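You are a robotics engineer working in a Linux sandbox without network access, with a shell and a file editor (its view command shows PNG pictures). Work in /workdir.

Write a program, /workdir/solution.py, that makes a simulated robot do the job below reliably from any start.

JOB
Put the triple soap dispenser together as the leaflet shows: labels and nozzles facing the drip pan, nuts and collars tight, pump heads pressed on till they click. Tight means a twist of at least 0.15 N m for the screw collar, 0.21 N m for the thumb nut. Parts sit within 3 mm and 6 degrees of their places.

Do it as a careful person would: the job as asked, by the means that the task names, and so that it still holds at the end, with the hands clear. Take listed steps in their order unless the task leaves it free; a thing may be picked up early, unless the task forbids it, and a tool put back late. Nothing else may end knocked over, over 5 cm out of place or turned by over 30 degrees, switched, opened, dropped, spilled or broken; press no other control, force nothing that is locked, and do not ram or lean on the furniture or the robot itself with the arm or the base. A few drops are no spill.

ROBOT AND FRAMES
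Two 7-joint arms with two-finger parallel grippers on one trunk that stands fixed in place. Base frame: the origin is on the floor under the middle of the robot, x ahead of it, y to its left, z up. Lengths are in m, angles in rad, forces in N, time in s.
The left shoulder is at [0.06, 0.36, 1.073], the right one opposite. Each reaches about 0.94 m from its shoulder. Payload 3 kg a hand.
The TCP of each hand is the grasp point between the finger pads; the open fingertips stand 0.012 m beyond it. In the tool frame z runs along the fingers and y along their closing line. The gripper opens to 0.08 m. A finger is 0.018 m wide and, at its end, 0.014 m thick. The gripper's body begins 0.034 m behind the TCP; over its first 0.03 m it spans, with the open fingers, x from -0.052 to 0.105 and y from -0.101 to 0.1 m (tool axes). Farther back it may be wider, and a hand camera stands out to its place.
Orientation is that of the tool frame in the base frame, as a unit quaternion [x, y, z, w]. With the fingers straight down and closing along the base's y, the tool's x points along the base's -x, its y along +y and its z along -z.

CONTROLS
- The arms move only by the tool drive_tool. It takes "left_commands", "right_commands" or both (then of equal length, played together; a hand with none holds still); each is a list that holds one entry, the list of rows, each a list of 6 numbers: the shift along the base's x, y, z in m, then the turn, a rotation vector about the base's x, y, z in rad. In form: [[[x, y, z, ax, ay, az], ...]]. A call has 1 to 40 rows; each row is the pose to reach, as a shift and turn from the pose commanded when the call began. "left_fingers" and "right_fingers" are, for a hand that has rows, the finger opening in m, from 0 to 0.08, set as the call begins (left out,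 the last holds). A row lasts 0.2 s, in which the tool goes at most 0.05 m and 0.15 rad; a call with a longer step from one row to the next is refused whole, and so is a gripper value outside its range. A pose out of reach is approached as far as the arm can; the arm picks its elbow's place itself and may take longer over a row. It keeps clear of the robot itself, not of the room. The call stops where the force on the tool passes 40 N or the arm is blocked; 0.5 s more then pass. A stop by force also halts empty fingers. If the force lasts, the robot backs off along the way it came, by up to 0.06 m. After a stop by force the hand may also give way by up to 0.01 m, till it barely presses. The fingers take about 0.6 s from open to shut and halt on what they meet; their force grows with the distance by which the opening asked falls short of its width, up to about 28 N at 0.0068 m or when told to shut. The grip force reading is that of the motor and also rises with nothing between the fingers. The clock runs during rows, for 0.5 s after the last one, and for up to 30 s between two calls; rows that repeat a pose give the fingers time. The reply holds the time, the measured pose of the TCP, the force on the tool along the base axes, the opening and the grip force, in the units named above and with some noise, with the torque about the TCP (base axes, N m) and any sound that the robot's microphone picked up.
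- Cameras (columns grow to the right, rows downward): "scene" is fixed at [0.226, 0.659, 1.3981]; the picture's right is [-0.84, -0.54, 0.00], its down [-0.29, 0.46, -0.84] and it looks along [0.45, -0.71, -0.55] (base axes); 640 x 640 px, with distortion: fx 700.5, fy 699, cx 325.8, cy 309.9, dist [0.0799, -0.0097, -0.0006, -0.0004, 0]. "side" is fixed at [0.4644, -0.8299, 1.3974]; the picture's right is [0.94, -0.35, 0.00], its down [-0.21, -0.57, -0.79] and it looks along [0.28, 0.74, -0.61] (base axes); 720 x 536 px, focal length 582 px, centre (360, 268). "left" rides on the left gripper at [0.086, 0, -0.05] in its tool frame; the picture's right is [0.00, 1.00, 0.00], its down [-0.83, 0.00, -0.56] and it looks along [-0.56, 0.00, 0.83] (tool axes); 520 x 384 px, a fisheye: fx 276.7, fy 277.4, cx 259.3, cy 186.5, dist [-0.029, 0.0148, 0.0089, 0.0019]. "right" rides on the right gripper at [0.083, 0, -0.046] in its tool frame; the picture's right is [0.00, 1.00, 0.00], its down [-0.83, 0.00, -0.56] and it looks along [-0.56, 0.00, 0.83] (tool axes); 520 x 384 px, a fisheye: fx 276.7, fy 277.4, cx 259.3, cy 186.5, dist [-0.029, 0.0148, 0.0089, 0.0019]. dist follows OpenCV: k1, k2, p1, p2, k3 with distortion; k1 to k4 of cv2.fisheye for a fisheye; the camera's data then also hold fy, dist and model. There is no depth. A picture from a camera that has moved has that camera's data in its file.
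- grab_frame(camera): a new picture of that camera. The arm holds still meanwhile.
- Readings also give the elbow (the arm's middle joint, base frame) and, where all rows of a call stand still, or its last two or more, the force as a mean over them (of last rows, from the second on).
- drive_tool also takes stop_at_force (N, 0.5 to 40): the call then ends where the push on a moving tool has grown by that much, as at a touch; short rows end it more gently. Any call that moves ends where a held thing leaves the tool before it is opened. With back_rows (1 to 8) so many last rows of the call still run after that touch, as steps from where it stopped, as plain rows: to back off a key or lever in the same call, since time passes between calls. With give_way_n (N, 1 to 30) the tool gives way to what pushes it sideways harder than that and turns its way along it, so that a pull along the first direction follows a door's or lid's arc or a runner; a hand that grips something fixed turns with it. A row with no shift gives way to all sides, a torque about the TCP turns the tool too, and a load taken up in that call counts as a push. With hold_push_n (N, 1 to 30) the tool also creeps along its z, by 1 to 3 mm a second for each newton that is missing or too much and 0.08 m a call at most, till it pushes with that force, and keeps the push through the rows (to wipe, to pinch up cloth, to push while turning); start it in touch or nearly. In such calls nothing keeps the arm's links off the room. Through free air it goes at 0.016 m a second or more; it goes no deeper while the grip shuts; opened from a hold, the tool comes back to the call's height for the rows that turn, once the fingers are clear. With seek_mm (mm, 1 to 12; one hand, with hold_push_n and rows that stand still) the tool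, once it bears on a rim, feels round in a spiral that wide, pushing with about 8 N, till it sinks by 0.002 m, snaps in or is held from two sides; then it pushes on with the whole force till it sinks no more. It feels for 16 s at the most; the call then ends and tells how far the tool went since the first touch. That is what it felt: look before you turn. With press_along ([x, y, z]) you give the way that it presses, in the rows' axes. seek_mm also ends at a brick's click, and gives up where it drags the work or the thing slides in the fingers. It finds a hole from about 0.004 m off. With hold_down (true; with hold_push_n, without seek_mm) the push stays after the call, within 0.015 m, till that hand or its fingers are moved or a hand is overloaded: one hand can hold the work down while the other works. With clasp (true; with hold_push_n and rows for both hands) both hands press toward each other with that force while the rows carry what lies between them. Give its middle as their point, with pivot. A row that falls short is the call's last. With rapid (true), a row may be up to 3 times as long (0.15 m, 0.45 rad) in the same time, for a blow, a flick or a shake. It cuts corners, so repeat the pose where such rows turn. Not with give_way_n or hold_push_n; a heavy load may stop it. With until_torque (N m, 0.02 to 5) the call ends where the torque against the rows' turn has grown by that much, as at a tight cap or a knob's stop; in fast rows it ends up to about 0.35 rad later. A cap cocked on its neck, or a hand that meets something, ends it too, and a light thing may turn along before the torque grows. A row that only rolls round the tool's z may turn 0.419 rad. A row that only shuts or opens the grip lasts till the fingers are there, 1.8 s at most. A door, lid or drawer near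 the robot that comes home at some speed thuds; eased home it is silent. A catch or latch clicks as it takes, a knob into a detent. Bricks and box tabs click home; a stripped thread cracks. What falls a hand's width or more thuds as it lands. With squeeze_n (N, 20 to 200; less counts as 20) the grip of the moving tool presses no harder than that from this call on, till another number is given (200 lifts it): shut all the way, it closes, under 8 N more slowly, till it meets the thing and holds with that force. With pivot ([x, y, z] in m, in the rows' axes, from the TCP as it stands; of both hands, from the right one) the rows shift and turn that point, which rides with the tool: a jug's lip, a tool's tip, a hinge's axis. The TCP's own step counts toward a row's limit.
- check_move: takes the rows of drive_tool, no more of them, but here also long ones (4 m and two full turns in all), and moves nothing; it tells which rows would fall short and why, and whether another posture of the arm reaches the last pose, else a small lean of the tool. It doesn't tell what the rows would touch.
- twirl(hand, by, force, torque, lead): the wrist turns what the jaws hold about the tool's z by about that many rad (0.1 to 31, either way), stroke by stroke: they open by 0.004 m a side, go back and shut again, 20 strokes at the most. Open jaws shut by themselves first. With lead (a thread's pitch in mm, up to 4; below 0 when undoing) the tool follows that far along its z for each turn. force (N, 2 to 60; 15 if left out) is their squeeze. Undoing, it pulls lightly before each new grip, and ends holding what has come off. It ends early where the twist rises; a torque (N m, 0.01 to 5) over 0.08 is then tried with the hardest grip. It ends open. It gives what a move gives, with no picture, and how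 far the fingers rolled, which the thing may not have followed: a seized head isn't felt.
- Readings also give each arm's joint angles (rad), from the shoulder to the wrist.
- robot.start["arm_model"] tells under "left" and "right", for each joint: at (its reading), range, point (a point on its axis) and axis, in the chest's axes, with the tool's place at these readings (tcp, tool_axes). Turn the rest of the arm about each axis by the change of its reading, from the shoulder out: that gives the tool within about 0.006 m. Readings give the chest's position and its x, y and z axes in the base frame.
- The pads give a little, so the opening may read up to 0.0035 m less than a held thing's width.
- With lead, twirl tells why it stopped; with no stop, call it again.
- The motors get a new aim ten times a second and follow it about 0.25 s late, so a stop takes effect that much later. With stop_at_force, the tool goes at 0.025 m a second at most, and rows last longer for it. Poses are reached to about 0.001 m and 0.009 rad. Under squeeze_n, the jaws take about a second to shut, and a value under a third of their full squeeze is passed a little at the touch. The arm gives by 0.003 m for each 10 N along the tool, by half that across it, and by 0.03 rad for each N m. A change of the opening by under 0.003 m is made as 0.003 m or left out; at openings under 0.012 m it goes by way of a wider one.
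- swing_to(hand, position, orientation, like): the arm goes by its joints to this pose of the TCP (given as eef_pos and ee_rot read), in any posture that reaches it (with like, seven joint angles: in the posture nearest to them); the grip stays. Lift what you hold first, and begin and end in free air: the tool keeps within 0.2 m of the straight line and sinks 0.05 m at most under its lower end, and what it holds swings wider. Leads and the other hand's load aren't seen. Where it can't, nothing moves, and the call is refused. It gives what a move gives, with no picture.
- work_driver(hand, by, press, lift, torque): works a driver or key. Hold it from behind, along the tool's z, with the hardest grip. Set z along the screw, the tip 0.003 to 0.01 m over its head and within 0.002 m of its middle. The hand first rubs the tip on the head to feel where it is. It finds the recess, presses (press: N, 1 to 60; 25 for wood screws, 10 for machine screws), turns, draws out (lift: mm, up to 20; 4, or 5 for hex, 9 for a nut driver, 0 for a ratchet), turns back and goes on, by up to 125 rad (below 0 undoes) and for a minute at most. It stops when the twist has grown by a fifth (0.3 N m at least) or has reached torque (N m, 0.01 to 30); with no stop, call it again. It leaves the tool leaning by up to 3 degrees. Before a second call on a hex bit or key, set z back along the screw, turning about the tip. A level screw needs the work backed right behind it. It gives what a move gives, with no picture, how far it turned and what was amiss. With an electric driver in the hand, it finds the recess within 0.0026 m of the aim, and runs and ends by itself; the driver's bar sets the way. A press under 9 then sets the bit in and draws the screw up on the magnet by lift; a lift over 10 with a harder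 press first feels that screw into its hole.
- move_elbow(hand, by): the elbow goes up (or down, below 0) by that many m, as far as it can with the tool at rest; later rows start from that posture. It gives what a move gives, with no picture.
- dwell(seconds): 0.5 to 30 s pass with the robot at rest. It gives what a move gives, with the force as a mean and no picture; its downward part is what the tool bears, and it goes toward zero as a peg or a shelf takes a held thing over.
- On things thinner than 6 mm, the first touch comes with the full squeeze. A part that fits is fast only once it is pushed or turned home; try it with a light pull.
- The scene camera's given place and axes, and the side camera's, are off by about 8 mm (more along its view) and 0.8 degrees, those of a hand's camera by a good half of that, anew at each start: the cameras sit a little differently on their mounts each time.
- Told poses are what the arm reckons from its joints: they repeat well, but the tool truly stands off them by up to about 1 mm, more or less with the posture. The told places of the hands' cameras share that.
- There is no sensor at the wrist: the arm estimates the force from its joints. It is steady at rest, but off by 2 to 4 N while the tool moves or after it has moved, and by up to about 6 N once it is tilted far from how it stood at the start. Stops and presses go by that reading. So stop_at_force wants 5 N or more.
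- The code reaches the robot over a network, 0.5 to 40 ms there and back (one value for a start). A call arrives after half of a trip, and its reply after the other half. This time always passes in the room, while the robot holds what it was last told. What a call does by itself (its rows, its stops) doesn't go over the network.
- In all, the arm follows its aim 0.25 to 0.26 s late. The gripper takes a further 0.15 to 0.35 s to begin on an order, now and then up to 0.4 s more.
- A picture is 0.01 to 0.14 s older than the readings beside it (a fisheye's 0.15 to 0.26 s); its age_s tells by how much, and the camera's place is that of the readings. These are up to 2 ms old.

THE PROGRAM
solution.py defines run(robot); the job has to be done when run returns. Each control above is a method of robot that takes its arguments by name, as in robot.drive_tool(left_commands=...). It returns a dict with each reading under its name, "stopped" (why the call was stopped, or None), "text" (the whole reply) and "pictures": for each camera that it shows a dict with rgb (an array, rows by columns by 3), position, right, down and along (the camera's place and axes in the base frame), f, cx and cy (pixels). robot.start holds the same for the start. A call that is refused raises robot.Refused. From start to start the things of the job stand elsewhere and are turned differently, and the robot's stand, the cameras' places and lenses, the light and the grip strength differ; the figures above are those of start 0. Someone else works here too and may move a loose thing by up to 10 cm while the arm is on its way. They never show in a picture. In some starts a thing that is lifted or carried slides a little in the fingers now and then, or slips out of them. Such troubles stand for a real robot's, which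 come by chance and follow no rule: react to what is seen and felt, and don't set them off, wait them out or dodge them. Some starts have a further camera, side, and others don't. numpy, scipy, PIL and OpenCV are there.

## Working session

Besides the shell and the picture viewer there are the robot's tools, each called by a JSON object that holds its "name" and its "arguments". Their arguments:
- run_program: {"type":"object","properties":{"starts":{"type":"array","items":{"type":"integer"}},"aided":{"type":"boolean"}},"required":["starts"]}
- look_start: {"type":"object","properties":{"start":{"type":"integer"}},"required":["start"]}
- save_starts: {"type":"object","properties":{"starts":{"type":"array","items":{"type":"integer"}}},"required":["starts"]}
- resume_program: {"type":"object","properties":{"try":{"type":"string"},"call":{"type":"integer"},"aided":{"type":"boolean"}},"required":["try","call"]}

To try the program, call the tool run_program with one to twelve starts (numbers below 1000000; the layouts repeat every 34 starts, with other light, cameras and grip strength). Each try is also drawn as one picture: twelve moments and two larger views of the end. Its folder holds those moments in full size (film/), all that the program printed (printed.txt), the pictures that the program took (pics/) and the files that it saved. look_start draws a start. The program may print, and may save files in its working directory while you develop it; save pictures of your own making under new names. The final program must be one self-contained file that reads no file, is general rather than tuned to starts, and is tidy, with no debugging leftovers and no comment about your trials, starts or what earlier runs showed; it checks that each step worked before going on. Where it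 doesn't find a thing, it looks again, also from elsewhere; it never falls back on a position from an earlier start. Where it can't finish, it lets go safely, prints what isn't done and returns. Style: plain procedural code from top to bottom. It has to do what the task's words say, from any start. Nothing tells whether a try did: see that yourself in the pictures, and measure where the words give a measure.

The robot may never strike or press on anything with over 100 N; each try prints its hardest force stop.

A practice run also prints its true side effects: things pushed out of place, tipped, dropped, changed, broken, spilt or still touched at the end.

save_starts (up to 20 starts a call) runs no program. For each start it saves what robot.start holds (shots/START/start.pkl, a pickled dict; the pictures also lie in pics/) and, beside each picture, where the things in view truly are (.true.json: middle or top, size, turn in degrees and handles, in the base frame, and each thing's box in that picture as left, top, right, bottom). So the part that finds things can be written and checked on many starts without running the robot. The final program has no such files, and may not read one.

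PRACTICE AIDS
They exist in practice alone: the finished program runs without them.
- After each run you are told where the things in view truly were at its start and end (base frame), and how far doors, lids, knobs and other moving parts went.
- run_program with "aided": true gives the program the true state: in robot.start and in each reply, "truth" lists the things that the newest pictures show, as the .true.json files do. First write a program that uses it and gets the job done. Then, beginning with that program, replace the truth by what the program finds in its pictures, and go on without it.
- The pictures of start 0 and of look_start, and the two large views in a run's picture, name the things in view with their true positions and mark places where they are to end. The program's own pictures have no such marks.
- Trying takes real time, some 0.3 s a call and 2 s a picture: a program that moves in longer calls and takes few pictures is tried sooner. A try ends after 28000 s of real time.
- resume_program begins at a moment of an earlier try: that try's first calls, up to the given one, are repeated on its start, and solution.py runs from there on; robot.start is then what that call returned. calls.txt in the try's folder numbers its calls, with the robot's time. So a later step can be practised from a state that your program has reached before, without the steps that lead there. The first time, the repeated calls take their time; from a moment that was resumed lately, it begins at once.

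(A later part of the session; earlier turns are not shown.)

```bash
cd /workdir; cp src/f_plan.py v/f_plan_with_rake.py; cp v/src_before_rake/f_plan.py src/f_plan.py; cat src/h_act.py src/z_main.py src/zz_dev.py
```

```text
# ---------------------------------------------------------------- handling parts

# How far above its seat a part may stop and still be in it, and by what turns to try again if it isn't.
SEAT_PLAY = {'pan': 0.0022, 'grate': 0.0035, 'flask': 0.007, 'bar': 0.006, 'nut': 0.004, 'pump': 0.005, 'collar': 0.004, 'head': 0.004}
RETRY_TURN = {'pan': 0.01, 'grate': 0.008, 'flask': 0.035, 'bar': 0.005}
RETRIES = [(0, 0, 0), (0.002, 0, 1), (-0.002, 0, -1), (0, 0.0025, 1.5), (0, -0.0025, -1.5)]
# The twist to screw to, and the thread's pitch in mm.
THREADS = {'nut': (0.29, 1.25), 'collar': (0.22, 3)}
# How far a part goes down from its seat when it is made fast.
TRAVEL = {'nut': 0.007, 'collar': 0.006, 'head': 0.006}
# Below this opening there is nothing between the fingers.
EMPTY = 0.0003


def set_fingers(hand, width):
    move(hand, *[state['aim'][hand]] * 5, fingers=width)


def push(hand, rows, **options):
    """Pushes straight down with a set force and then takes the load off the arm. Returns the push's reply."""
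    reply = call('drive_tool', **{hand + '_commands': [[[0.0] * 6] * rows]}, press_along=[0, 0, -1], **options)
    for _ in range(5):
        force = np.array(state['readings'][hand + '_ft_force'])
        if np.linalg.norm(force) < 6:
            break
        call('drive_tool', **{hand + '_commands': [[[*map(float, force * (0.00015, 0.00015, 0.0003)), 0.0, 0.0, 0.0]]]})
    forget_aim(hand)
    return reply


def confirm(part, views, spread=0.003):
    """Refits a part in pictures from close by. Raises a mishap if it isn't where it was."""
    trial, others = dict(part), scenery(part)
    tilt = 0.08 if part['kind'] == 'head' else 0.005
    share = refit(trial, views, others, (spread, spread, 0.0005 if len(views) == 1 else spread, tilt, tilt, 0.04))
    colour = coloured_share(trial, views, others)
    note('confirm', part['name'], share, colour, edge_evidence(trial, views, others), 1000 * (middle(trial) - middle(part)), against_truth(trial))  # DEV
    if share < (0.2 if part['doubted'] else 0.3) or colour < 0.3 and edge_evidence(trial, views, others) < 0.18:
        part.update(lost=True, doubted=True)
        raise Mishap('the %s is not where it was' % part['name'])
    part['pose'] = trial['pose']
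    if part['kind'] == 'flask':
        read_label(part, views)
        if gap(trial['pose'], part['pose'])[1] > 0.1:
            raise Mishap('the label is on another side')


def grip_pose(part, grip, planned):
    """The hand's pose for a grip on the part as it now lies; a round part's own turn doesn't count."""
    tool = part['pose'] @ grip['tool']
    return pose(tool[:3, 3], planned[:3, :3]) if part['kind'] in ROUND else tool


def reach_for(hand, part, grip, way):
    """Brings the open fingers around a part, looking at it on the way."""
    back = (way['hover'] - way['tool'])[:3, 3]
    use(hand)
    travel(hand, shifted(grip_pose(part, grip, way['tool']), back), fingers=grip['open'])
    confirm(part, [look(hand)])
    tool = grip_pose(part, grip, way['tool'])
    state['retreat'] = back
    move(hand, shifted(tool, 0.9 * back), step=0.02)
    if move(hand, tool, step=0.02, stop_at_force=8) and gap(tool_pose(hand), tool)[0] > 0.002:
        part['lost'] = True
        raise bump(hand, 'the fingers met something on their way to the %s' % part['name'])
    confirm(part, [look(hand)], 0.0015)
    tool = grip_pose(part, grip, tool)
    if gap(tool, tool_pose(hand))[0] > 0.0008:
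        move(hand, tool, step=0.01, stop_at_force=8)


def take_hold(hand, part, grip):
    """Shuts the fingers on the part and returns its pose in the hand."""
    set_fingers(hand, 0)
    note('gripped', part['name'], opening(hand), grip['width'], state['readings'][hand + '_grip_force'], state['readings'][hand + '_ft_force'])  # DEV
    if abs(opening(hand) - grip['width']) > 0.0035 or opening(hand) < EMPTY:
        state['setbacks'].append((hand, tool_pose(hand)))
        if opening(hand) > EMPTY:
            set_fingers(hand, min(0.08, opening(hand) + 0.01))
        part.update(lost=True, fallen=True)
        raise Mishap('the fingers did not close on the %s' % part['name'])
    error = np.linalg.inv(tool_pose(hand)) @ part['pose'] @ grip['tool']
    turned = Rotation.from_matrix(error[:3, :3]).as_rotvec()
    return nudged(np.eye(4), np.r_[error[:3, 3] * (1, 0, 1), turned * (0, 1, 1)]) @ np.linalg.inv(grip['tool'])


def check_hold(plan, stopped):
    """Raises a mishap if the part has left the fingers."""
    if opening(plan['hand']) < max(EMPTY, plan['grip']['width'] - 0.015) or 'left the tool' in (stopped or ''):
        plan['part'].update(pose=tool_pose(plan['hand']) @ plan['held'], lost=True, fallen=True)
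        state['carrying'] = None
        raise Slip('the %s slipped out of the fingers' % plan['part']['name'])
    return stopped


def carry(plan, *targets, **options):
    """Moves the hand that holds a part; nothing but a wanted touch may stop it."""
    stopped = check_hold(plan, move(plan['hand'], *targets, **options))
    if stopped and 'stop_at_force' not in options:
        raise bump(plan['hand'], stopped)
    return stopped


def refit_held(plan):
    """Looks whether the part has slid in the fingers."""
    view = look(plan['hand'])
    part = dict(plan['part'], pose=view['tool'] @ plan['held'])
    share = refit(part, [view], [], (0.0015, 0.0006, 0.003, 0.012, 0.04, 0.03), view['tool'])
    fitted = np.linalg.inv(view['tool']) @ part['pose']
    change = fitted @ np.linalg.inv(plan['held'])  # DEV
    note('held', part['name'], share, 1000 * change[:3, 3], np.degrees(Rotation.from_matrix(change[:3, :3]).as_rotvec()), against_truth(part), view['width'])  # DEV
    if share > 0.25:
        plan['held'] = fitted


def feel_into_seat(plan, place):
    """Feels around with the held part while it keeps sinking toward its seat; this may drag the base."""
    hand, kind = plan['hand'], plan['part']['kind']
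    state['base doubted'] = True
    height = (tool_pose(hand) @ plan['held'] - place)[2, 3]
    for _ in range(4):
        check_hold(plan, push(hand, 3, hold_push_n=8, seek_mm=3 if kind == 'pan' else 4)['stopped'])
        miss = (tool_pose(hand) @ plan['held'] - place)[:3, 3]
        note('sought', kind, 1000 * miss)  # DEV
        if miss[2] < SEAT_PLAY[kind] or miss[2] > height - 0.0015 or np.linalg.norm(miss[:2]) > 0.005:
            break
        height = miss[2]


def put_down(plan, place, way, snug):
    """Carries the held part to a place and lowers it until it bears. Tells whether it went all the way."""
    hand, part, kind = plan['hand'], plan['part'], plan['part']['kind']
    rise = (way['lifted'] - way['tool'])[2, 3] + 0.002

    def tool_at(height, aside=(0, 0), yaw=0):
        return shifted(turned_about(place, place[:3, 3], turn(UP, yaw)), (*aside, height)) @ np.linalg.inv(plan['held'])

    def miss():
        return (tool_pose(hand) @ plan['held'] - place)[:3, 3]

    above = shifted(tool_at(0), (way['out'] - way['tool'])[:3, 3])
    for corner in route(hand, tool_pose(hand), above, opening(hand), obstacles(part), apply(plan['held'], SKIN[kind])):
        carry(plan, corner, step=0.03)
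    check_arrival(hand, above)
    found = None
    for *aside, turns in RETRIES if snug else RETRIES[:1]:
        refit_held(plan)
        aside, yaw = aside if found is None else found, turns * RETRY_TURN.get(kind, 0) * (found is None)
        carry(plan, tool_at(rise, aside, yaw), step=0.015, stop_at_force=8)
        carry(plan, tool_at(-0.005, aside, yaw), step=0.004, stop_at_force=6)
        note('lowered', part['name'], 1000 * miss()[2], bool(state['readings']['stopped']), 1000 * np.array(aside))  # DEV
        if not snug:
            return miss()[2] < 0.012
        first = miss()[2]
        if first > SEAT_PLAY[kind]:
            feel_into_seat(plan, place)
        astray = np.linalg.norm(miss()[:2]) > 0.008
        if abs(miss()[2]) < SEAT_PLAY[kind] and not astray:
            if kind in ('pan', 'grate') and np.linalg.norm(miss()[:2]) > 0.0015:
                carry(plan, tool_at(miss()[2] + 0.0005), step=0.002, stop_at_force=6)
            return True
        tipped = tool_pose(hand)[:3, :3] @ tool_at(0)[:3, :3].T
        found = miss()[:2] - 0.0012 * unit(tipped[2, :2]) if first - miss()[2] > 0.002 and found is None else None
        carry(plan, shifted(tool_pose(hand), (rise - miss()[2]) * UP), step=0.01)
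        if astray:
            break
        carry(plan, tool_at(rise + 0.004), step=0.01)
    return False


def let_go(plan, way):
    hand = plan['hand']
    set_fingers(hand, plan['grip']['release'])
    state['carrying'] = None
    move(hand, shifted(tool_pose(hand), (way['hover'] - way['tool'])[:3, 3]), step=0.015)


def transfer(plan):
    """Carries out a planned transfer; a part that can't get to its goal is put back. Looks where it has ended."""
    hand, part, goal, way = plan['hand'], plan['part'], plan['goal'], plan['pick']
    note('PLAN', part['name'], hand, plan['cost'], 'spare' if goal['spare'] else 'seat', way['tool'][:3, 2:].T, plan['place']['tool'][:3, 2:].T, plan['grip']['width'])  # DEV
    place = shifted(goal['pose'], use(hand))
    reach_for(hand, part, plan['grip'], way)
    plan['held'] = take_hold(hand, part, plan['grip'])
    gripped, mounted = tool_pose(hand), part['mounted']
    part.update(mounted=False, fast=False, haunts=[part['pose'], place])
    state.update(retreat=None, carrying=plan)
    try:
        carry(plan, *[shifted(gripped, (way[corner] - way['tool'])[:3, 3]) for corner in ('lifted', 'out')], step=0.015)
        if not put_down(plan, place, plan['place'], not goal['spare']):
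            raise Mishap('the %s did not go into its seat' % part['name'])
        way, mounted = plan['place'], not goal['spare']
    except Slip:
        raise
    except Mishap as mishap:
        note('MISHAP', str(mishap))  # DEV
        state['setbacks'].append((hand, plan['place']['tool']))
        state['base doubted'] = True
        place = part['pose']
        carry(plan, shifted(tool_pose(hand), 0.04 * UP), step=0.01, stop_at_force=15)
        put_down(plan, place, way, part['kind'] == 'pump')
    swung = [tool_pose(hand) @ pose(rotation=turn((0, 1, 0), angle)) @ plan['held'] for angle in (0.85, -0.85, 0.45, -0.45)]
    let_go(plan, way)
    state['leeway'] = 1.0
    part.update(pose=place, doubted=False, mounted=mounted, haunts=swung * (part['kind'] == 'head'))
    confirm(part, check_base(part) if mounted and state['base doubted'] else [look(hand)], 0.0015)
    part['haunts'] = []


def recover(mishap):
    """Gets the hand empty and clear after a mishap; what it still holds is lowered until it bears."""
    note('MISHAP', str(mishap))  # DEV
    hand, plan = state['hand'], state['carrying']
    if plan:
        move(hand, shifted(tool_pose(hand), (TABLE_HEIGHT - tool_pose(hand)[2, 3]) * UP), step=0.01, stop_at_force=7)
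        plan['part'].update(pose=tool_pose(hand) @ plan['held'], lost=True, fallen=True)
        let_go(plan, dict(tool=np.eye(4), hover=pose(0.06 * UP)))
    elif state['retreat'] is not None:
        move(hand, shifted(tool_pose(hand), state['retreat']), step=0.015)
    elif tool_pose(hand)[2, 3] < TABLE_HEIGHT + 0.22:
        move(hand, raised(hand, tool_pose(hand), tool_pose(hand)[2, 3] + 0.03), step=0.015)
    state['retreat'] = None


def persist(step, *arguments, tries=8):
    """Repeats a step until it gives a result, and recovers from mishaps on the way."""
    trouble = None
    for _ in range(tries):
        try:
            if state['base doubted']:
                check_base()
            for part in state['parts']:
                if part['lost'] and not part['missing']:
                    locate(part)
            result = step(*arguments)
            if result:
                return result
        except Mishap as mishap:
            trouble = mishap
            recover(mishap)
    raise trouble or Mishap('it took too many tries')


def not_seen(name):
    """The mishap of needing a part that hasn't been found, after which it is looked for again."""
    for part in parts_named(name):
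        part['missing'] = False
    return Mishap('the %s is nowhere to be seen' % name)


def no_way(parts):
    """The mishap of finding no grip, after which the parts are looked at again and closer fits are allowed."""
    for part in parts:
        part['lost'] = True
    state['leeway'] = min(1.3, state['leeway'] + 0.1)
    return Mishap('there is no way to move the ' + parts[0]['name'])


def sits_at(part, support, offset):
    """Whether the part is in its seat at that offset from the support, loose or made fast."""
    kind = part['kind']
    goal = min(goals_at(kind, support, offset), key=lambda goal: gap(part['pose'], goal['pose'])[1])
    error = np.linalg.inv(goal['pose']) @ part['pose']
    if part['fast']:
        return np.linalg.norm(error[:3, 3]) < 0.02
    upright = error[2, 2] > (0.96 if kind in (*ROUND, 'head') else 0.996)
    facing = kind in ROUND or abs(np.arctan2(error[1, 0], error[0, 0])) < 0.075
    centred = np.linalg.norm(error[:2, 3]) < (0.0025 if kind == 'grate' else 0.004)
    return upright and facing and centred and -0.012 < error[2, 3] < SEAT_PLAY[kind]


def fill_seat(name, support, offset):
    """Takes the next step toward having a part of that name fast in its seat. Returns the part once it is."""
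    parts = [part for part in parts_named(name) if not part['lost'] and not part['done']]
    for part in parts:
        if sits_at(part, support, offset):
            part['mounted'] = True
            if name in TRAVEL:
                make_fast(part, support, offset)
            part['done'] = True
            return part
    if not parts:
        raise not_seen(name)
    if name in POCKETS:
        look_for_label(parts[0])
    plans = [plan_move(part, goals_at(part['kind'], support, offset)) for part in parts if part['mounted'] or not any(p['mounted'] for p in parts)]
    plan = min(filter(None, plans), key=lambda plan: plan['cost'], default=None) or next(filter(None, map(plan_clearing, parts)), None)
    if plan is None:
        raise no_way(parts)
    transfer(plan)
    return None


def install(name, support, offset):
    return persist(fill_seat, name, support, offset, tries=12)


def bring_bar_forward():
    """The bar lies behind the base, where the flasks would shut it in."""
    bar, = parts_named('bar')
    if bar['lost']:
        raise not_seen('bar')
    if apply(np.linalg.inv(state['base']['pose']), middle(bar))[0] < 0.02:
        return True
    plan = plan_parking(bar)
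    if plan is None:
        raise no_way([bar])
    transfer(plan)
    return False


def from_above(part, grip):
    """The hand and the way for an upright grip on a seated part."""
    things, choices = obstacles(part), []
    for hand, yaw in itertools.product(HANDS, np.radians(range(0, 360, 30))):
        tool = pose(apply(part['pose'], grip['tool'][:3, 3]), downward(yaw))
        cost = strain(hand, tool) + 0.3 * (hand != state['hand']) + 0.05 * abs(wrist_roll(hand, tool))
        choices.append((cost + tightness(hand, tool, grip['open'], things), hand, tool))
    _, hand, tool = min(choices, key=lambda choice: choice[0])
    return hand, dict(tool=tool, hover=shifted(tool, 0.06 * UP))


def tighten(part):
    """Screws a nut or a collar down. Tells whether it has become tight."""
    kind = part['kind']
    torque, lead = THREADS[kind]
    grip = dict(GRIPS[kind][0], tool=shifted(GRIPS[kind][0]['tool'], 0.0015 * UP))
    hand, way = from_above(part, grip)
    reach_for(hand, part, grip, way)
    start, sunk = state['aim'][hand], 0.0
    part['fast'] = state['base doubted'] = True
    for _ in range(6):
        reply = call('twirl', hand=hand, by=10, torque=torque, lead=lead)
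        forget_aim(hand)
        sunk = min(TRAVEL[kind], sunk + reply['fingers rolled'] * lead / (2000 * np.pi))
        note('twirl', kind, (reply['stopped'] or '')[-16:], reply['fingers rolled'], 1000 * (tool_pose(hand) - start)[:3, 3])  # DEV
        if reply['stopped']:
            break
        move(hand, shifted(start, -sunk * UP), angle_step=0.4)
    move(hand, shifted(tool_pose(hand), 0.06 * UP), step=0.02)
    state['retreat'] = None
    return 'torque asked for' in (reply['stopped'] or '')


def heard_snap(reply):
    return 'snap' in reply['text'] or 'click' in reply['text']


def press_home(head):
    """Presses a pump head on its stem with closed fingers, harder if need be. Tells whether it has snapped on."""
    hand, way = from_above(head, dict(tool=pose((0, 0, 0.02 + FINGERTIP)), open=0))
    tool = shifted(way['tool'], use(hand))
    travel(hand, shifted(tool, 0.03 * UP), fingers=0)
    move(hand, shifted(tool, -0.01 * UP), step=0.004, stop_at_force=6)
    snapped = any(heard_snap(push(hand, 12, hold_push_n=force)) for force in (24, 30))
    if not snapped:
        move(hand, shifted(tool, -0.022 * UP), step=0.002)
        snapped = heard_snap(state['readings'])
        push(hand, 3, hold_push_n=5)
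    sunk = (tool - tool_pose(hand))[2, 3]
    note('press', snapped, 1000 * sunk)  # DEV
    move(hand, shifted(tool_pose(hand), 0.07 * UP), step=0.02)
    head['fast'] |= snapped or 0.005 < sunk < 0.009
    return head['fast']


def make_fast(part, support, offset):
    """Screws or presses a seated part home, and looks whether it has gone all the way down."""
    kind = part['kind']
    home = press_home(part) if kind == 'head' else tighten(part)
    part['pose'] = shifted(part['pose'], (support['pose'][2, 3] + offset[2] - TRAVEL[kind] * part['fast'] - part['pose'][2, 3]) * UP)
    confirm(part, check_base(part), 0.002)
    height = part['pose'][2, 3] - support['pose'][2, 3] - offset[2] + TRAVEL[kind]
    note('home', kind, home, 1000 * height)  # DEV
    if not home or height > 0.0035:
        raise Mishap('the %s has not gone home' % kind)


# ---------------------------------------------------------------- the job

def get_ready():
    move('right', PARKED['right'], fingers=0.08)
    for hand in HANDS:
        get_bearings(hand)
    for hand in HANDS[::-1]:
        persist(touch_down, hand)
    state['base doubted'] = True


def assemble():
    base = state['base']
    pan = install('pan', base, (-0.062, 0, 0.012))
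    install('grate', pan, (0, 0, 0.004))
    persist(bring_bar_forward)
    flasks = [install(name, base, (0, y, 0.012)) for name, y in reversed(POCKETS.items())]
    install('bar', base, (0, 0, 0.104))
    for y in POSTS:
        install('nut', base, (0, y, 0.1175))
    pumps = [install('pump', flask, (0, 0, 0.116)) for flask in reversed(flasks)]
    for pump in reversed(pumps):
        install('collar', pump, (0, 0, -0.0065))
    for pump in pumps:
        install('head', pump, (0, 0, 0.024))


def stand_back():
    hand = state['hand']
    move(hand, raised(hand, tool_pose(hand), PARKED[hand][2, 3]), PARKED[hand])


def run(robot):
    names = [*POCKETS, 'bar', 'pan', *['collar'] * 3, *['pump'] * 3, 'grate', *['head'] * 3, *['nut'] * 2]
    parts = [dict(number=number, name=name, kind='flask' if name in POCKETS else name, side='left' if number < 8 else 'right',
                  pose=None, haunts=[], lost=True, missing=False, fallen=False, doubted=False, mounted=False, fast=False, done=False)
             for number, name in enumerate(names)]
    state.update({'robot': robot, 'readings': dict(robot.start), 'aim': {}, 'free moves': {}, 'hand': 'left', 'retreat': None, 'carrying': None,
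                  'mount': {hand: np.zeros(6) for hand in HANDS}, 'bias': {hand: np.zeros(3) for hand in HANDS},
                  'mat colour': {}, 'mat': dict(kind='mat', pose=None), 'base': dict(kind='base', pose=None),
                  'base doubted': False, 'tangled': False, 'leeway': 1.0, 'parts': parts, 'setbacks': [], 'random': np.random.default_rng(0)})
    for hand in HANDS:
        forget_aim(hand)
    try:
        get_ready()
        assemble()
    except Mishap as mishap:
        print('Stopped because %s. Not in place: %s.' % (mishap, ', '.join(part['name'] for part in parts if not part['done'])))
    stand_back()


# ---- DEV
import time as _time, pickle as _pickle, traceback as _tb
_RESUME = None
def _resumed(): assemble(); stand_back()
_NAME = {'pan': 'drip pan', 'grate': 'drip grate', 'bar': 'lock bar', 'nut': 'thumb nut', 'pump': 'dip tube pump', 'collar': 'screw collar', 'head': 'pump head'}
_MID = {'flask': (0, 0, .058), 'pump': (0, 0, -.035), 'bar': (0, 0, .003), 'pan': (0, 0, .009), 'grate': (0, 0, .014), 'collar': (0, 0, .0085), 'head': (-.02, 0, .01), 'nut': (0, 0, .0085)}
_D = {'n': 0, 'truth': [], 'views': []}
def _f(a):
    if isinstance(a, (float, np.floating)): return '%.4g' % a if abs(a) < .1 else '%.2f' % a
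    if isinstance(a, np.ndarray) or isinstance(a, list) and a and isinstance(a[0], (float, int)):
        a = np.array(a, float).ravel(); return '[' + ' '.join(('%.4f' if abs(a).max() < .05 else '%.3f' if abs(a).max() <= 1.1 and len(a) != 3 else '%.1f' if abs(a).max() > 1.1 else '%.3f') % x for x in a) + ']'
    return str(a)
def note(*a):
    line = '%d t%.0f ' % (_D['n'], state['readings']['t']) + ' '.join(map(_f, a))
    with open('log.txt', 'a') as f: f.write(line + '\n')
    if a[0] == 'MISHAP' and a[1] != _D.get('last'): print(line[:80]); _D['last'] = a[1]
def against_truth(p):
    T = [t for t in _D['truth'] if t['name'] == _NAME.get(p['name'], p['name'] + ' flask')]
    if not T: return ''
    c = apply(p['pose'], np.array(_MID[p['kind']])); t = min(T, key=lambda t: np.linalg.norm(c - t['centre']))
    yaw = (np.degrees(np.arctan2(p['pose'][1, 0], p['pose'][0, 0])) - t['yaw'] - 90 + 180) % 360 - 180
    return 'TRUTH(err %s tilt %.0f/%d%s)' % (_f(1000 * (c - t['centre']) + 1e-9).replace('000', ''), np.degrees(np.arccos(min(1, p['pose'][2, 2]))), t['tilt'], '' if p['kind'] in ROUND else ' dyaw %.0f' % yaw)
class _Spy:
    def __init__(s, r): s.r = r; s.start = r.start; s.Refused = r.Refused
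    def __getattr__(s, k):
        def f(**kw):
            r = getattr(s.r, k)(**kw); _D['n'] += 1
            if r.get('truth'): _D['truth'] = r['truth']['things'] if isinstance(r['truth'], dict) else r['truth']
            if 'heard' in r.get('text', ''): note('HEARD', k, r['text'][r['text'].index('heard'):][:60].replace('\n', ' '))
            if r.get('stopped') and 'changed by as much' not in r['stopped']: note('STOP', k, r['stopped'])
            return r
        return f
_look = look
def look(hand):
    v = _look(hand)
    _D['views'].append(dict(n=_D['n'], view={k: v[k] for k in v if k not in ('rgb', 'smooth', 'field')}, truth=_D['truth'], state=_pickle.dumps({k: state[k] for k in state if k not in ('robot', 'readings')})))
    return v
_run = run
def run(robot):
    t0 = _time.time()
    try:
        if _RESUME:
            r = robot.dwell(seconds=0.5); n = min(_RESUME, key=lambda n: abs(_RESUME[n][0] - r['t'])); _D['n'] = n + 1
            state.update(_pickle.loads(_RESUME[n][1]), robot=_Spy(robot), readings=dict(r)); _resumed()
        else: _run(_Spy(robot))
    except Exception: print(_tb.format_exc()[-900:]); note('CRASH', _tb.format_exc())
    _pickle.dump(_D['views'], open('views.pkl', 'wb'))
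    print('seated', sum(p['done'] for p in state['parts']), 'calls', _D['n'], 'real %.0f' % (_time.time() - t0))
```

```bash
cd /workdir; cat src/c_shapes.py src/g_look.py
```

```text
# ---------------------------------------------------------------- shapes
# A solid is [centre x, y, z, half size x, y, z, round]; round ones are cylinders along z.
# A shape's 'solids' hide and collide; its 'outline' holds the edges that show well in a picture.

def box(x, y, z):
    ranges = np.array([r if np.ndim(r) else (-r, r) for r in (x, y, z)], float)
    return [*ranges.mean(1), *(np.ptp(ranges, axis=1) / 2), 0]


def cylinder(radius, z, x=0.0, y=0.0):
    return [x, y, np.mean(z), radius, radius, np.ptp(z) / 2, 1]


def top_of(solid):
    return [*solid[:2], solid[2] + solid[5], *solid[3:5], 0, solid[6]]


def ring(radius, z, y=0.0):
    return cylinder(radius, (z, z), y=y)


def shape(outlined, plain=(), marks=()):
    return dict(outline=np.array([*outlined, *marks]), solids=np.array([*outlined, *plain]))


TABLE_HEIGHT = 0.74
MAT_THICKNESS = 0.009
POCKETS = {'shampoo': 0.07, 'conditioner': 0.0, 'body wash': -0.07}
POSTS = (-0.13, 0.13)
HOLDERS = {'pump': [(x, -0.223, 0.104) for x in (-0.111, -0.045, 0.021)], 'bar': [(0.083, 0, 0.012)], 'grate': [(-0.16, -0.114, 0.01)]}
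PEGS = [(x, -0.29) for x in (-0.115, -0.025, 0.065)] + [(x, -0.35) for x in (-0.045, 0.045)]
MAT = box((-0.2045, 0.1135), 0.379, (-MAT_THICKNESS, 0))
TABLE = box((-0.245, 0.4), 0.6, (-0.04, -MAT_THICKNESS))
LEAFLET = [box((0.138 + 0.575 * z, 0.4), 0.225, (z, z + 0.03)) for z in np.arange(-0.01, 0.26, 0.03)]
CLOTHS = [box((0.16, 0.4), 0.55, (-MAT_THICKNESS, 0.025)), box((0.2, 0.4), 0.55, (0.025, 0.08))]
PLATE = box((-0.095, 0.035), 0.15, (0, 0.0115))
BLOCK = box(0.031, 0.105, (0.0135, 0.034))
SUPPORTS = [*[box((-0.179, -0.139), (y - 0.0035, y + 0.0035), (0, 0.01)) for y in (-0.169, -0.059)],
            *[box((0.058, 0.108), (y - 0.0035, y + 0.0035), (0, 0.012)) for y in (-0.1, 0.1)]]
RACK = box((-0.146, 0.055), (-0.241, -0.205), (0.097, 0.1045))
PAN = box(0.0248, 0.0952, (0, 0.0177))
GRATE = box(0.0198, 0.0902, (0, 0.0105))
TAB = box(0.0026, 0.012, (0.01, 0.028))
BAR = box(0.0222, 0.1452, (0, 0.0061))

# The base's frame lies under its middle pocket, with x away from the drip pan; the mat's lies where the base is set out.
# A part's frame lies under its middle, with the label or nozzle toward -x.
SHAPES = {
    'base': shape([BLOCK, *[cylinder(0.006, (0.0125, 0.105), y=y) for y in POSTS],
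                   *[cylinder(0.0035, (0.105, 0.1257), y=y) for y in POSTS]], [PLATE], [top_of(PLATE)]),
    'mat': shape([RACK], [*SUPPORTS, *[cylinder(0.0035, (0, 0.008), x, y) for x, y in PEGS],
                          *[box((x, x + 0.01), (-0.241, -0.205), (0, 0.097)) for x in (-0.146, 0.045)]], [top_of(MAT)]),
    'table': shape([], [MAT, TABLE]),
    'backdrop': shape([], [*CLOTHS, *LEAFLET]),
    'pan': shape([PAN], marks=[box(0.0222, 0.0926, (0.0177, 0.0177))]),
    'grate': shape([], [GRATE, TAB], [top_of(GRATE), top_of(TAB), *[box(0.0162, (y - 0.003, y + 0.003), (0.0105, 0.0105)) for y in (-0.055, 0.055)],
                                      box(0.0163, 0.0847, (0.0105, 0.0105))]),
    'flask': shape([box(0.0234, 0.0234, (0, 0.0912)), cylinder(0.0128, (0.093, 0.1163))], marks=[ring(0.0091, 0.116)]),
    'bar': shape([], [BAR], [top_of(BAR), *[ring(0.0139, 0.0061, y) for y in POCKETS.values()], *[ring(0.0038, 0.0061, y) for y in POSTS]]),
    'nut': shape([cylinder(0.0139, (0.007, 0.0175))], [cylinder(0.008, (0, 0.007))], [ring(0.0041, 0.0172), ring(0.008, 0.0001)]),
    'pump': shape([cylinder(0.0074, (-0.027, 0)), cylinder(0.0127, (0, 0.003)), cylinder(0.0069, (0.003, 0.0185)),
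                   cylinder(0.0038, (0.0185, 0.03)), cylinder(0.0022, (-0.1, -0.037))], [cylinder(0.005, (-0.037, -0.027))]),
    'collar': shape([cylinder(0.0179, (0, 0.017))], marks=[ring(0.007, 0.0175), ring(0.0145, 0.0001)]),
    'head': shape([cylinder(0.01, (0, 0.016)), cylinder(0.012, (0.0163, 0.0195)), box((-0.0517, -0.012), 0.0042, (0.014, 0.0195))],
                  [cylinder(0.0025, (0.01, 0.014), x=-0.047)]),
}
SHAPES['base on mat'] = {key: np.vstack([SHAPES['base'][key], SHAPES['mat'][key]]) for key in ('outline', 'solids')}


def finger_solids(width):
    return np.array([box(x, sorted((side * (width / 2 + inner), side * (width / 2 + outer))), z)
                     for side in (1, -1) for x, inner, outer, z in
                     ((0.009, 0, 0.0145, (-0.008, 0.012)), (0.01, 0.002, 0.021, (-0.02, -0.008)),
                      (0.011, 0.006, 0.028, (-0.034, -0.02)))])


FINGERTIP = 0.0125
CAMERA = np.array([0.085, 0, -0.048])
HAND_SOLIDS = np.array([box(0.021, 0.101, (-0.06, -0.034)), box(0.032, 0.101, (-0.112, -0.06)),
                        box((-0.053, -0.02), 0.015, (-0.087, -0.042)), box((0.02, 0.112), 0.014, (-0.085, -0.045)),
                        cylinder(0.046, (-0.25, -0.112))])


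def distance_to(solids, points):
    """Distance of each point from the nearest solid, below zero inside."""
    offset = abs(points[:, None] - solids[:, :3])
    is_round = solids[:, 6] > 0
    offset[:, is_round, 0] = np.hypot(offset[:, is_round, 0], offset[:, is_round, 1])
    offset[:, is_round, 1] = 0
    beyond = offset - solids[:, 3:6]
    return (np.linalg.norm(np.maximum(beyond, 0), axis=2) + np.minimum(beyond.max(2), 0)).min(1)


def hidden_by(solids, points, eye):
    """Tells for each point whether a solid lies between it and the eye."""
    start = points[:, None] - solids[:, :3]
    ray = (eye - points)[:, None] + 1e-9
    half = solids[:, 3:6] - 0.0004
    a, b = (-half - start) / ray, (half - start) / ray
    near, far = np.minimum(a, b).max(2), np.maximum(a, b).min(2)
    flat = np.sum(ray[..., :2] ** 2, axis=2)
    middle = -np.sum(start[..., :2] * ray[..., :2], axis=2) / flat
    chord = middle ** 2 - (np.sum(start[..., :2] ** 2, axis=2) - half[:, 0] ** 2) / flat
    reach = np.where(solids[:, 6] > 0, np.sign(chord) * np.sqrt(abs(chord)), np.inf)
    return (np.maximum(np.maximum(near, middle - reach), 0) < np.minimum(np.minimum(far, middle + reach), 1)).any(1)


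def line_samples(a, b, spacing):
    length = np.linalg.norm(b - a)
    count = int(np.clip(length / spacing, 1, 24))
    return np.c_[a + (b - a) * (np.arange(count)[:, None] + 0.5) / count, np.tile((b - a) / length, (count, 1))]


def ring_samples(x, y, z, radius, spacing):
    angles = np.linspace(0, 2 * np.pi, int(max(8, 2 * np.pi * radius / spacing)), endpoint=False)
    cos, sin = np.cos(angles), np.sin(angles)
    return np.c_[x + radius * cos, y + radius * sin, z + 0 * cos, -sin, cos, 0 * cos]


def edge_samples(kind, eye, spacing):
    """Points and tangents on the edges of a shape as seen from the eye, all in its own frame."""
    samples = []
    for solid in SHAPES[kind]['outline']:
        centre, half = solid[:3], solid[3:6]
        if solid[6] and not half[2]:
            samples.append(ring_samples(*centre, half[0], spacing))
        elif solid[6]:
            samples += [ring_samples(*centre[:2], centre[2] + end * half[2], half[0], spacing) for end in (1, -1)]
            toward = eye[:2] - centre[:2]
            for side in (1, -1):
                angle = np.arctan2(toward[1], toward[0]) + side * np.arccos(min(1, half[0] / np.linalg.norm(toward)))
                rim = centre + half[0] * np.array([np.cos(angle), np.sin(angle), 0])
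                samples.append(line_samples(rim - half * UP, rim + half * UP, spacing))
        else:
            for axis, first, second in itertools.product(range(3), (1, -1), (1, -1)):
                a, b = (np.roll((end, first, second), axis) for end in (-0.92, 0.92))
                if half[2] or a[2] == 1:
                    samples.append(line_samples(centre + half * a, centre + half * b, spacing))
    return np.vstack(samples)


def surface_points(solids, spacing):
    """Points all over the outside of the solids."""
    parts = []
    for solid in solids:
        axes = [np.linspace(-1, 1, 1 + int(np.ceil(2 * half / spacing))) for half in solid[3:6]]
        points = np.stack(np.meshgrid(*axes), axis=-1).reshape(-1, 3)
        points = points[abs(points).max(1) == 1]
        if solid[6]:
            points[:, :2] = unit(points[:, :2]) * abs(points[:, :2]).max(1, keepdims=True)
        parts.append(solid[:3] + points * solid[3:6])
    points = np.vstack(parts)
    return points[distance_to(solids, points) > -1e-4]


SKIN = {kind: surface_points(SHAPES[kind]['solids'], 0.004) for kind in ('pan', 'grate', 'flask', 'bar', 'nut', 'pump', 'collar', 'head')}


def middle(thing):
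    return apply(thing['pose'], SHAPES[thing['kind']]['solids'][0, :3])


def known_parts(but=None):
    return [part for part in state['parts'] if not part['lost'] and (but is None or part['number'] != but['number'])]


def scenery(but=None):
    """What can hide a part from the cameras."""
    return [state['mat'], state['base'], *known_parts(but)]


def obstacles(but=None):
    return [dict(state['mat'], kind='table'), dict(state['mat'], kind='backdrop'), *scenery(but)]


def parts_named(name):
    return [part for part in state['parts'] if part['name'] == name]


# ---------------------------------------------------------------- getting about and looking

PARKED = {hand: pose((0.45, 0.5 * SIDE[hand], 1.08), downward()) for hand in HANDS}

# Places of the hand for the first pictures, in the mat's x and y, and its height, yaw and lean.
SURVEY = {'left': [(-0.125, 0.03, 0.23, 0, 0), (-0.045, 0.1, 0.23, -1.57, 0), (-0.045, 0.38, 0.27, -1.57, 0),
                   (-0.005, 0.3, 0.27, -3.14, 0), (-0.125, 0.32, 0.27, 0, -0.2), (-0.065, 0.2, 0.27, 1.27, 0)],
          'right': [(-0.125, -0.03, 0.23, 0, 0), (-0.045, -0.1, 0.23, 1.57, 0), (-0.045, -0.35, 0.23, 1.57, 0),
                    (-0.005, -0.25, 0.25, 3.14, 0), (-0.125, -0.32, 0.25, 0, -0.2), (-0.065, -0.15, 0.25, -1.27, 0)]}


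def look(hand):
    call('dwell', seconds=0.5)
    picture = state['robot'].grab_frame(camera=hand)['pictures'][hand]
    return make_view(hand, picture, tool_pose(hand), opening(hand))


def shift_world(change):
    for thing in (state['mat'], state['base'], *state['parts']):
        if thing['pose'] is not None:
            thing['pose'] = change @ thing['pose']


def use(hand):
    """Parks the other hand and takes on this arm's reckoning of where things are. Returns how that shifts them."""
    other = state['hand']
    shift = state['bias'][hand] - state['bias'][other]
    if other != hand:
        travel(other, PARKED[other])
        shift_world(pose(shift))
        state['hand'] = hand
    return shift


def bump(hand, reason):
    """The mishap of meeting something unforeseen, after which the base and the parts nearby are looked for anew."""
    state['setbacks'].append((hand, tool_pose(hand)))
    state['base doubted'] = True
    for part in known_parts():
        if not part['mounted'] and part['kind'] != 'pump' and np.linalg.norm((middle(part) - tool_pose(hand)[:3, 3])[:2]) < 0.15:
            part.update(lost=True, fallen=True)
    return Mishap(reason)


def check_arrival(hand, target):
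    distance, angle = gap(tool_pose(hand), target)
    if distance > 0.005 or angle > 0.05:
        note('SHORT', hand, 1000 * (tool_pose(hand) - target)[:3, 3], angle, stretch(hand, target), wrist_roll(hand, target), str(state['readings'][hand + '_joint angles']), state['readings']['text'][:300].replace('\n', ' '))  # DEV
        state['setbacks'].append((hand, target))
        state['tangled'] = True
        raise Mishap('the arm fell short')


def unwind(hand):
    """Swings the arm, high above the table, back to its parking place and its usual posture."""
    tool = tool_pose(hand)
    move(hand, raised(hand, tool, PARKED[hand][2, 3]), pose((0.5, tool[1, 3], PARKED[hand][2, 3]), tool[:3, :3]))
    call('swing_to', hand=hand, position=PARKED[hand][:3, 3].tolist(), orientation=[0, 1, 0, 0], like=[0, -0.5, 0, 2.4, 0, 1.2, 0])
    forget_aim(hand)
    state['tangled'] = False


def travel(hand, target, fingers=None):
    """Takes the empty hand over everything to the target."""
    if hand == state['hand'] and (state['tangled'] or state['readings'][hand + '_joint angles'][5] < 0):
        unwind(hand)
    target = shifted(target, use(hand))
    width = max(opening(hand), fingers or 0)
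    for corner in route(hand, tool_pose(hand), target, width, obstacles()):
        gently = {'stop_at_force': 10} if corner[2, 3] < min(state['aim'][hand][2, 3] - 0.005, TABLE_HEIGHT + 0.17) else {}
        stopped = move(hand, corner, fingers=fingers, **gently)
        if stopped:
            raise bump(hand, stopped)
    check_arrival(hand, target)


def viewpoints(point, things, toward=None):
    """Hand poses from which the camera has a clear sight of the point, the easiest first."""
    found = []
    for hand, yaw, height, ahead in itertools.product(HANDS, np.radians(range(0, 360, 30)), (0.11, 0.16, 0.21), (0, -0.06, 0.05)):
        rotation = downward(yaw)
        tool = drawn_in(hand, pose(point + height * UP + ahead * rotation[:, 0], rotation))
        sight = apply(tool, CAMERA) - point
        across, down = abs(sight @ rotation[:, 1]), np.arctan2(sight @ rotation[:, 0], sight[2])
        if in_reach(hand, tool) and across < 0.1 and 0.15 < down < 0.85 and (toward is None or unit(sight) @ toward > 0.35):
            hidden = any(hidden_by(SHAPES[thing['kind']]['solids'], apply(np.linalg.inv(thing['pose']), point[None]),
                                   apply(np.linalg.inv(thing['pose']), point + sight))[0] for thing in things)
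            found.append((strain(hand, tool) + 3 * np.linalg.norm(sight) + 5 * across + hidden + 0.3 * (hand != state['hand']), hand, tool, unit(sight)))
    return sorted(found, key=lambda entry: entry[0])


def look_around(point, part, count, toward=None):
    """Pictures of a place from different sides, all with one hand's camera."""
    choices, views, sights = viewpoints(point, scenery(part), toward), [], []
    while len(views) < count and choices:
        choices.sort(key=lambda entry: entry[0] + sum(2 * max(0, entry[3] @ sight - 0.6) / 0.4 for sight in sights))
        _, hand, tool, sight = choices.pop(0)
        if tightness(hand, tool, 0.08, obstacles()) == 0 and tool[2, 3] > TABLE_HEIGHT + 0.15:
            travel(hand, tool, fingers=0.08)
            views.append(look(hand))
            sights.append(sight)
            choices = [entry for entry in choices if entry[1] == hand]
    return views


def survey(hand):
    """Pictures of this hand's side of the table."""
    views = []
    for x, y, z, yaw, lean in SURVEY[hand]:
        use(hand)
        target = drawn_in(hand, state['mat']['pose'] @ pose((x, y, z), downward(yaw, lean)))
        move(hand, raised(hand, tool_pose(hand), min(target[2, 3], TABLE_HEIGHT + 0.24)), target, fingers=0.08)
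        views.append(look(hand))
    return views


def check_base(part=None):
    """Looks whether the base has slid and follows it with the parts on it. Returns pictures that show the part too."""
    point = apply(state['base']['pose'], np.array([-0.03, 0, 0.06]))
    views = look_around(point if part is None else 0.4 * point + 0.6 * middle(part), part, 3)
    base, others = dict(state['base']), [state['mat'], *known_parts()]
    share = refit(base, views, others, (0.004, 0.004, 0.0003, 0.0001, 0.0001, 0.02))
    if share < 0.4:
        share, base = max((share, base), find_base(views, 'base'), key=lambda entry: entry[0])
    change = base['pose'] @ np.linalg.inv(state['base']['pose'])
    note('base', share, 1000 * (base['pose'] - state['base']['pose'])[:3, 3], np.degrees(change[1, 0]), base['pose'][:3, 3])  # DEV
    if share > 0.3:
        for thing in (state['base'], *[other for other in state['parts'] if other['mounted']]):
            thing['pose'] = change @ thing['pose']
    state['base doubted'] = False
    return views


def take_note(part, found, views, needed):
    note('found', part['name'], found['score'], against_truth(found))  # DEV
    if found['score'] > needed:
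        part.update(pose=found['pose'], lost=False)
        if part['kind'] in ROUND and abs(part['pose'][2, 2]) < 0.7:
            part['pose'] = part['pose'] @ pose(rotation=turn(UP, np.arctan2(part['pose'][2, 1], part['pose'][2, 0])))
        if part['kind'] == 'flask':
            forget_label(part)
            read_label(part, views)


def try_at(part, place, views):
    """The part as it fits best close to that place, with its score."""
    trial, others = dict(part, pose=place), scenery()
    chosen = best_views(trial, views, others)
    refit(trial, chosen, others, (0.004, 0.004, 0.004, 0.12, 0.12, 0.12))
    rate(trial, chosen, others)
    if part['fallen']:
        trial['score'] *= max(1, loneliness(trial, chosen))
    return trial


def find_in(views, parts):
    """Looks in the pictures for lost parts, first where they may be expected and then anywhere."""
    expected = []
    for part in parts:
        expected.append([try_at(part, place, views) for place in (part['pose'], *part['haunts']) if place is not None])
        if expected[-1] and not part['fallen']:
            take_note(part, max(expected[-1], key=score_of), views, 0.42)
    for part, trials in zip(parts, expected):
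        if part['lost']:
            found = max([search(part, views, scenery()), *trials], key=score_of)
            for ledge in LEDGES * part['fallen']:
                if found['score'] < 0.35:
                    found = max(found, search(part, views, scenery(), ledge), key=score_of)
            take_note(part, found, views, 0.31)
            if part['lost'] and found['score'] > 0.13:
                part['haunts'] = [found['pose'], *part['haunts'][:2]]


def look_closely(part, place):
    """Looks for a lost part around that place, and for others that were lost there."""
    point = middle(dict(part, pose=place))
    views = look_around(np.r_[point[:2], np.clip(point[2], TABLE_HEIGHT + 0.06, TABLE_HEIGHT + 0.14)], part, 3)
    if views:
        find_in(views, [other for other in state['parts'] if other is part or other['lost'] and other['pose'] is not None
                        and np.linalg.norm(middle(other) - point) < 0.12])


def locate(part):
    """Looks for a lost part, where it may be expected and then all over the table."""
    visited = []
    for hand in (None, *sorted(HANDS, key=lambda hand: hand != state['hand'])):
        if part['lost'] and hand:
            find_in(survey(hand), [part])
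        for place in (part['pose'], *part['haunts']):
            if part['lost'] and place is not None and all(np.linalg.norm((place - other)[:2, 3]) > 0.04 for other in visited):
                visited.append(place)
                look_closely(part, place)
    part['missing'] = part['lost']
    part['fallen'] |= part['lost']


def look_for_label(flask):
    """Looks at the faces of the flask that have not been seen, until it is clear which has the label."""
    for _ in range(2):
        unseen = [flask['pose'][:3, :3] @ turn(UP, face * np.pi / 2)[:, 0] for face in np.flatnonzero(flask['sureness'] == 0)]
        for inward in unseen:
            if not label_is_known(flask) and inward[2] < 0.5:
                read_label(flask, look_around(middle(flask) - 0.024 * inward, flask, 1, -inward))


def touch_down(hand):
    """Feels the height of the base or the mat, which pictures from above cannot tell, and sets the camera's mount by it."""
    use(hand)
    base, things = state['base']['pose'], obstacles()
    spots = ([base @ pose((-0.062, y, 2 * PLATE[5])) for y in np.arange(-0.12, 0.13, 0.02)]
             + [state['mat']['pose'] @ pose((x, y, 0)) for x in (-0.16, -0.06, 0.03) for y in np.arange(-0.35, 0.36, 0.025)])
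    tools = [spot @ pose(FINGERTIP * UP, downward(yaw)) for spot in spots for yaw in np.radians(range(0, 360, 90))]
    tools.sort(key=lambda tool: strain(hand, tool) + 3 * gap(tool, base)[0])
    tool = next((tool for tool in tools if is_clear(hand, along_line(shifted(tool, 0.07 * UP), -0.063 * UP), 0, things, limit=0.2)), None)
    if tool is None:
        raise Mishap('there is no free spot to touch')
    travel(hand, shifted(tool, 0.07 * UP), fingers=0)
    move(hand, shifted(tool, 0.024 * UP), step=0.02, stop_at_force=8)
    errors = [np.inf]
    for _ in range(4):
        if not move(hand, shifted(tool, -0.022 * UP), step=0.002, stop_at_force=6):
            break
        errors.append((tool_pose(hand) - tool)[2, 3])
        note('touch', hand, errors[-1], tool[:3, 3])  # DEV
        if abs(errors[-1] - errors[-2]) < 0.0008:
            state['mount'][hand][:3] -= errors[-1] * np.array([0, -0.559, 0.829])
            state['bias'][hand] += errors[-1] * UP
            shift_world(pose(errors[-1] * UP))
            move(hand, shifted(tool, 0.07 * UP), step=0.02)
            return True
        move(hand, shifted(tool_pose(hand), 0.004 * UP))
    raise bump(hand, 'the fingers did not touch down where they should')


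def first_sight(hand):
    """A picture that shows the base, and the base as it is found there."""
    for y in (0.1, -0.1, 0.25):
        move(hand, pose((0.55, y * SIDE[hand], 1.08), downward()), fingers=0.08)
        view = look(hand)
        learn_mat_colour(view)
        share, base = find_base([view], 'base on mat')
        note('first', share, base['pose'][:3, 3])  # DEV
        if share > 0.3:
            return view, base
    raise Mishap('the base is nowhere to be seen')


def get_bearings(hand):
    """Finds the base, calibrates this hand's camera and finds the parts on its side."""
    use(hand)
    view, base = first_sight(hand)
    if hand == HANDS[0]:
        state['mat']['pose'] = state['base']['pose'] = base['pose']
    views = [view] + survey(hand)
    state['mount'][hand] = calibrate_by_features(views)
    _, base = find_base(views[:3], 'base on mat')
    fit(base, views, [], (0.003, 0.003, 0.003, 0.001, 0.001, 0.01), (3, 2, 1.5), with_mount=True)
    place = pose(base['pose'][:3, 3], levelling(base['pose'][:3, :3])[0] @ base['pose'][:3, :3])
    note('calibrated', place[:3, 3], state['mount'][hand])  # DEV
    if hand != HANDS[0]:
        state['bias'][hand] = (place - state['mat']['pose'])[:3, 3]
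    shift_world(place @ np.linalg.inv(state['mat']['pose']))
    if hand == HANDS[0]:
        for name, holders in HOLDERS.items():
            for part, holder in zip(parts_named(name), holders):
                part.update(pose=place @ pose(holder), lost=name != 'pump')
    find_in(views, [part for part in state['parts'] if part['lost'] and part['side'] == hand])
```

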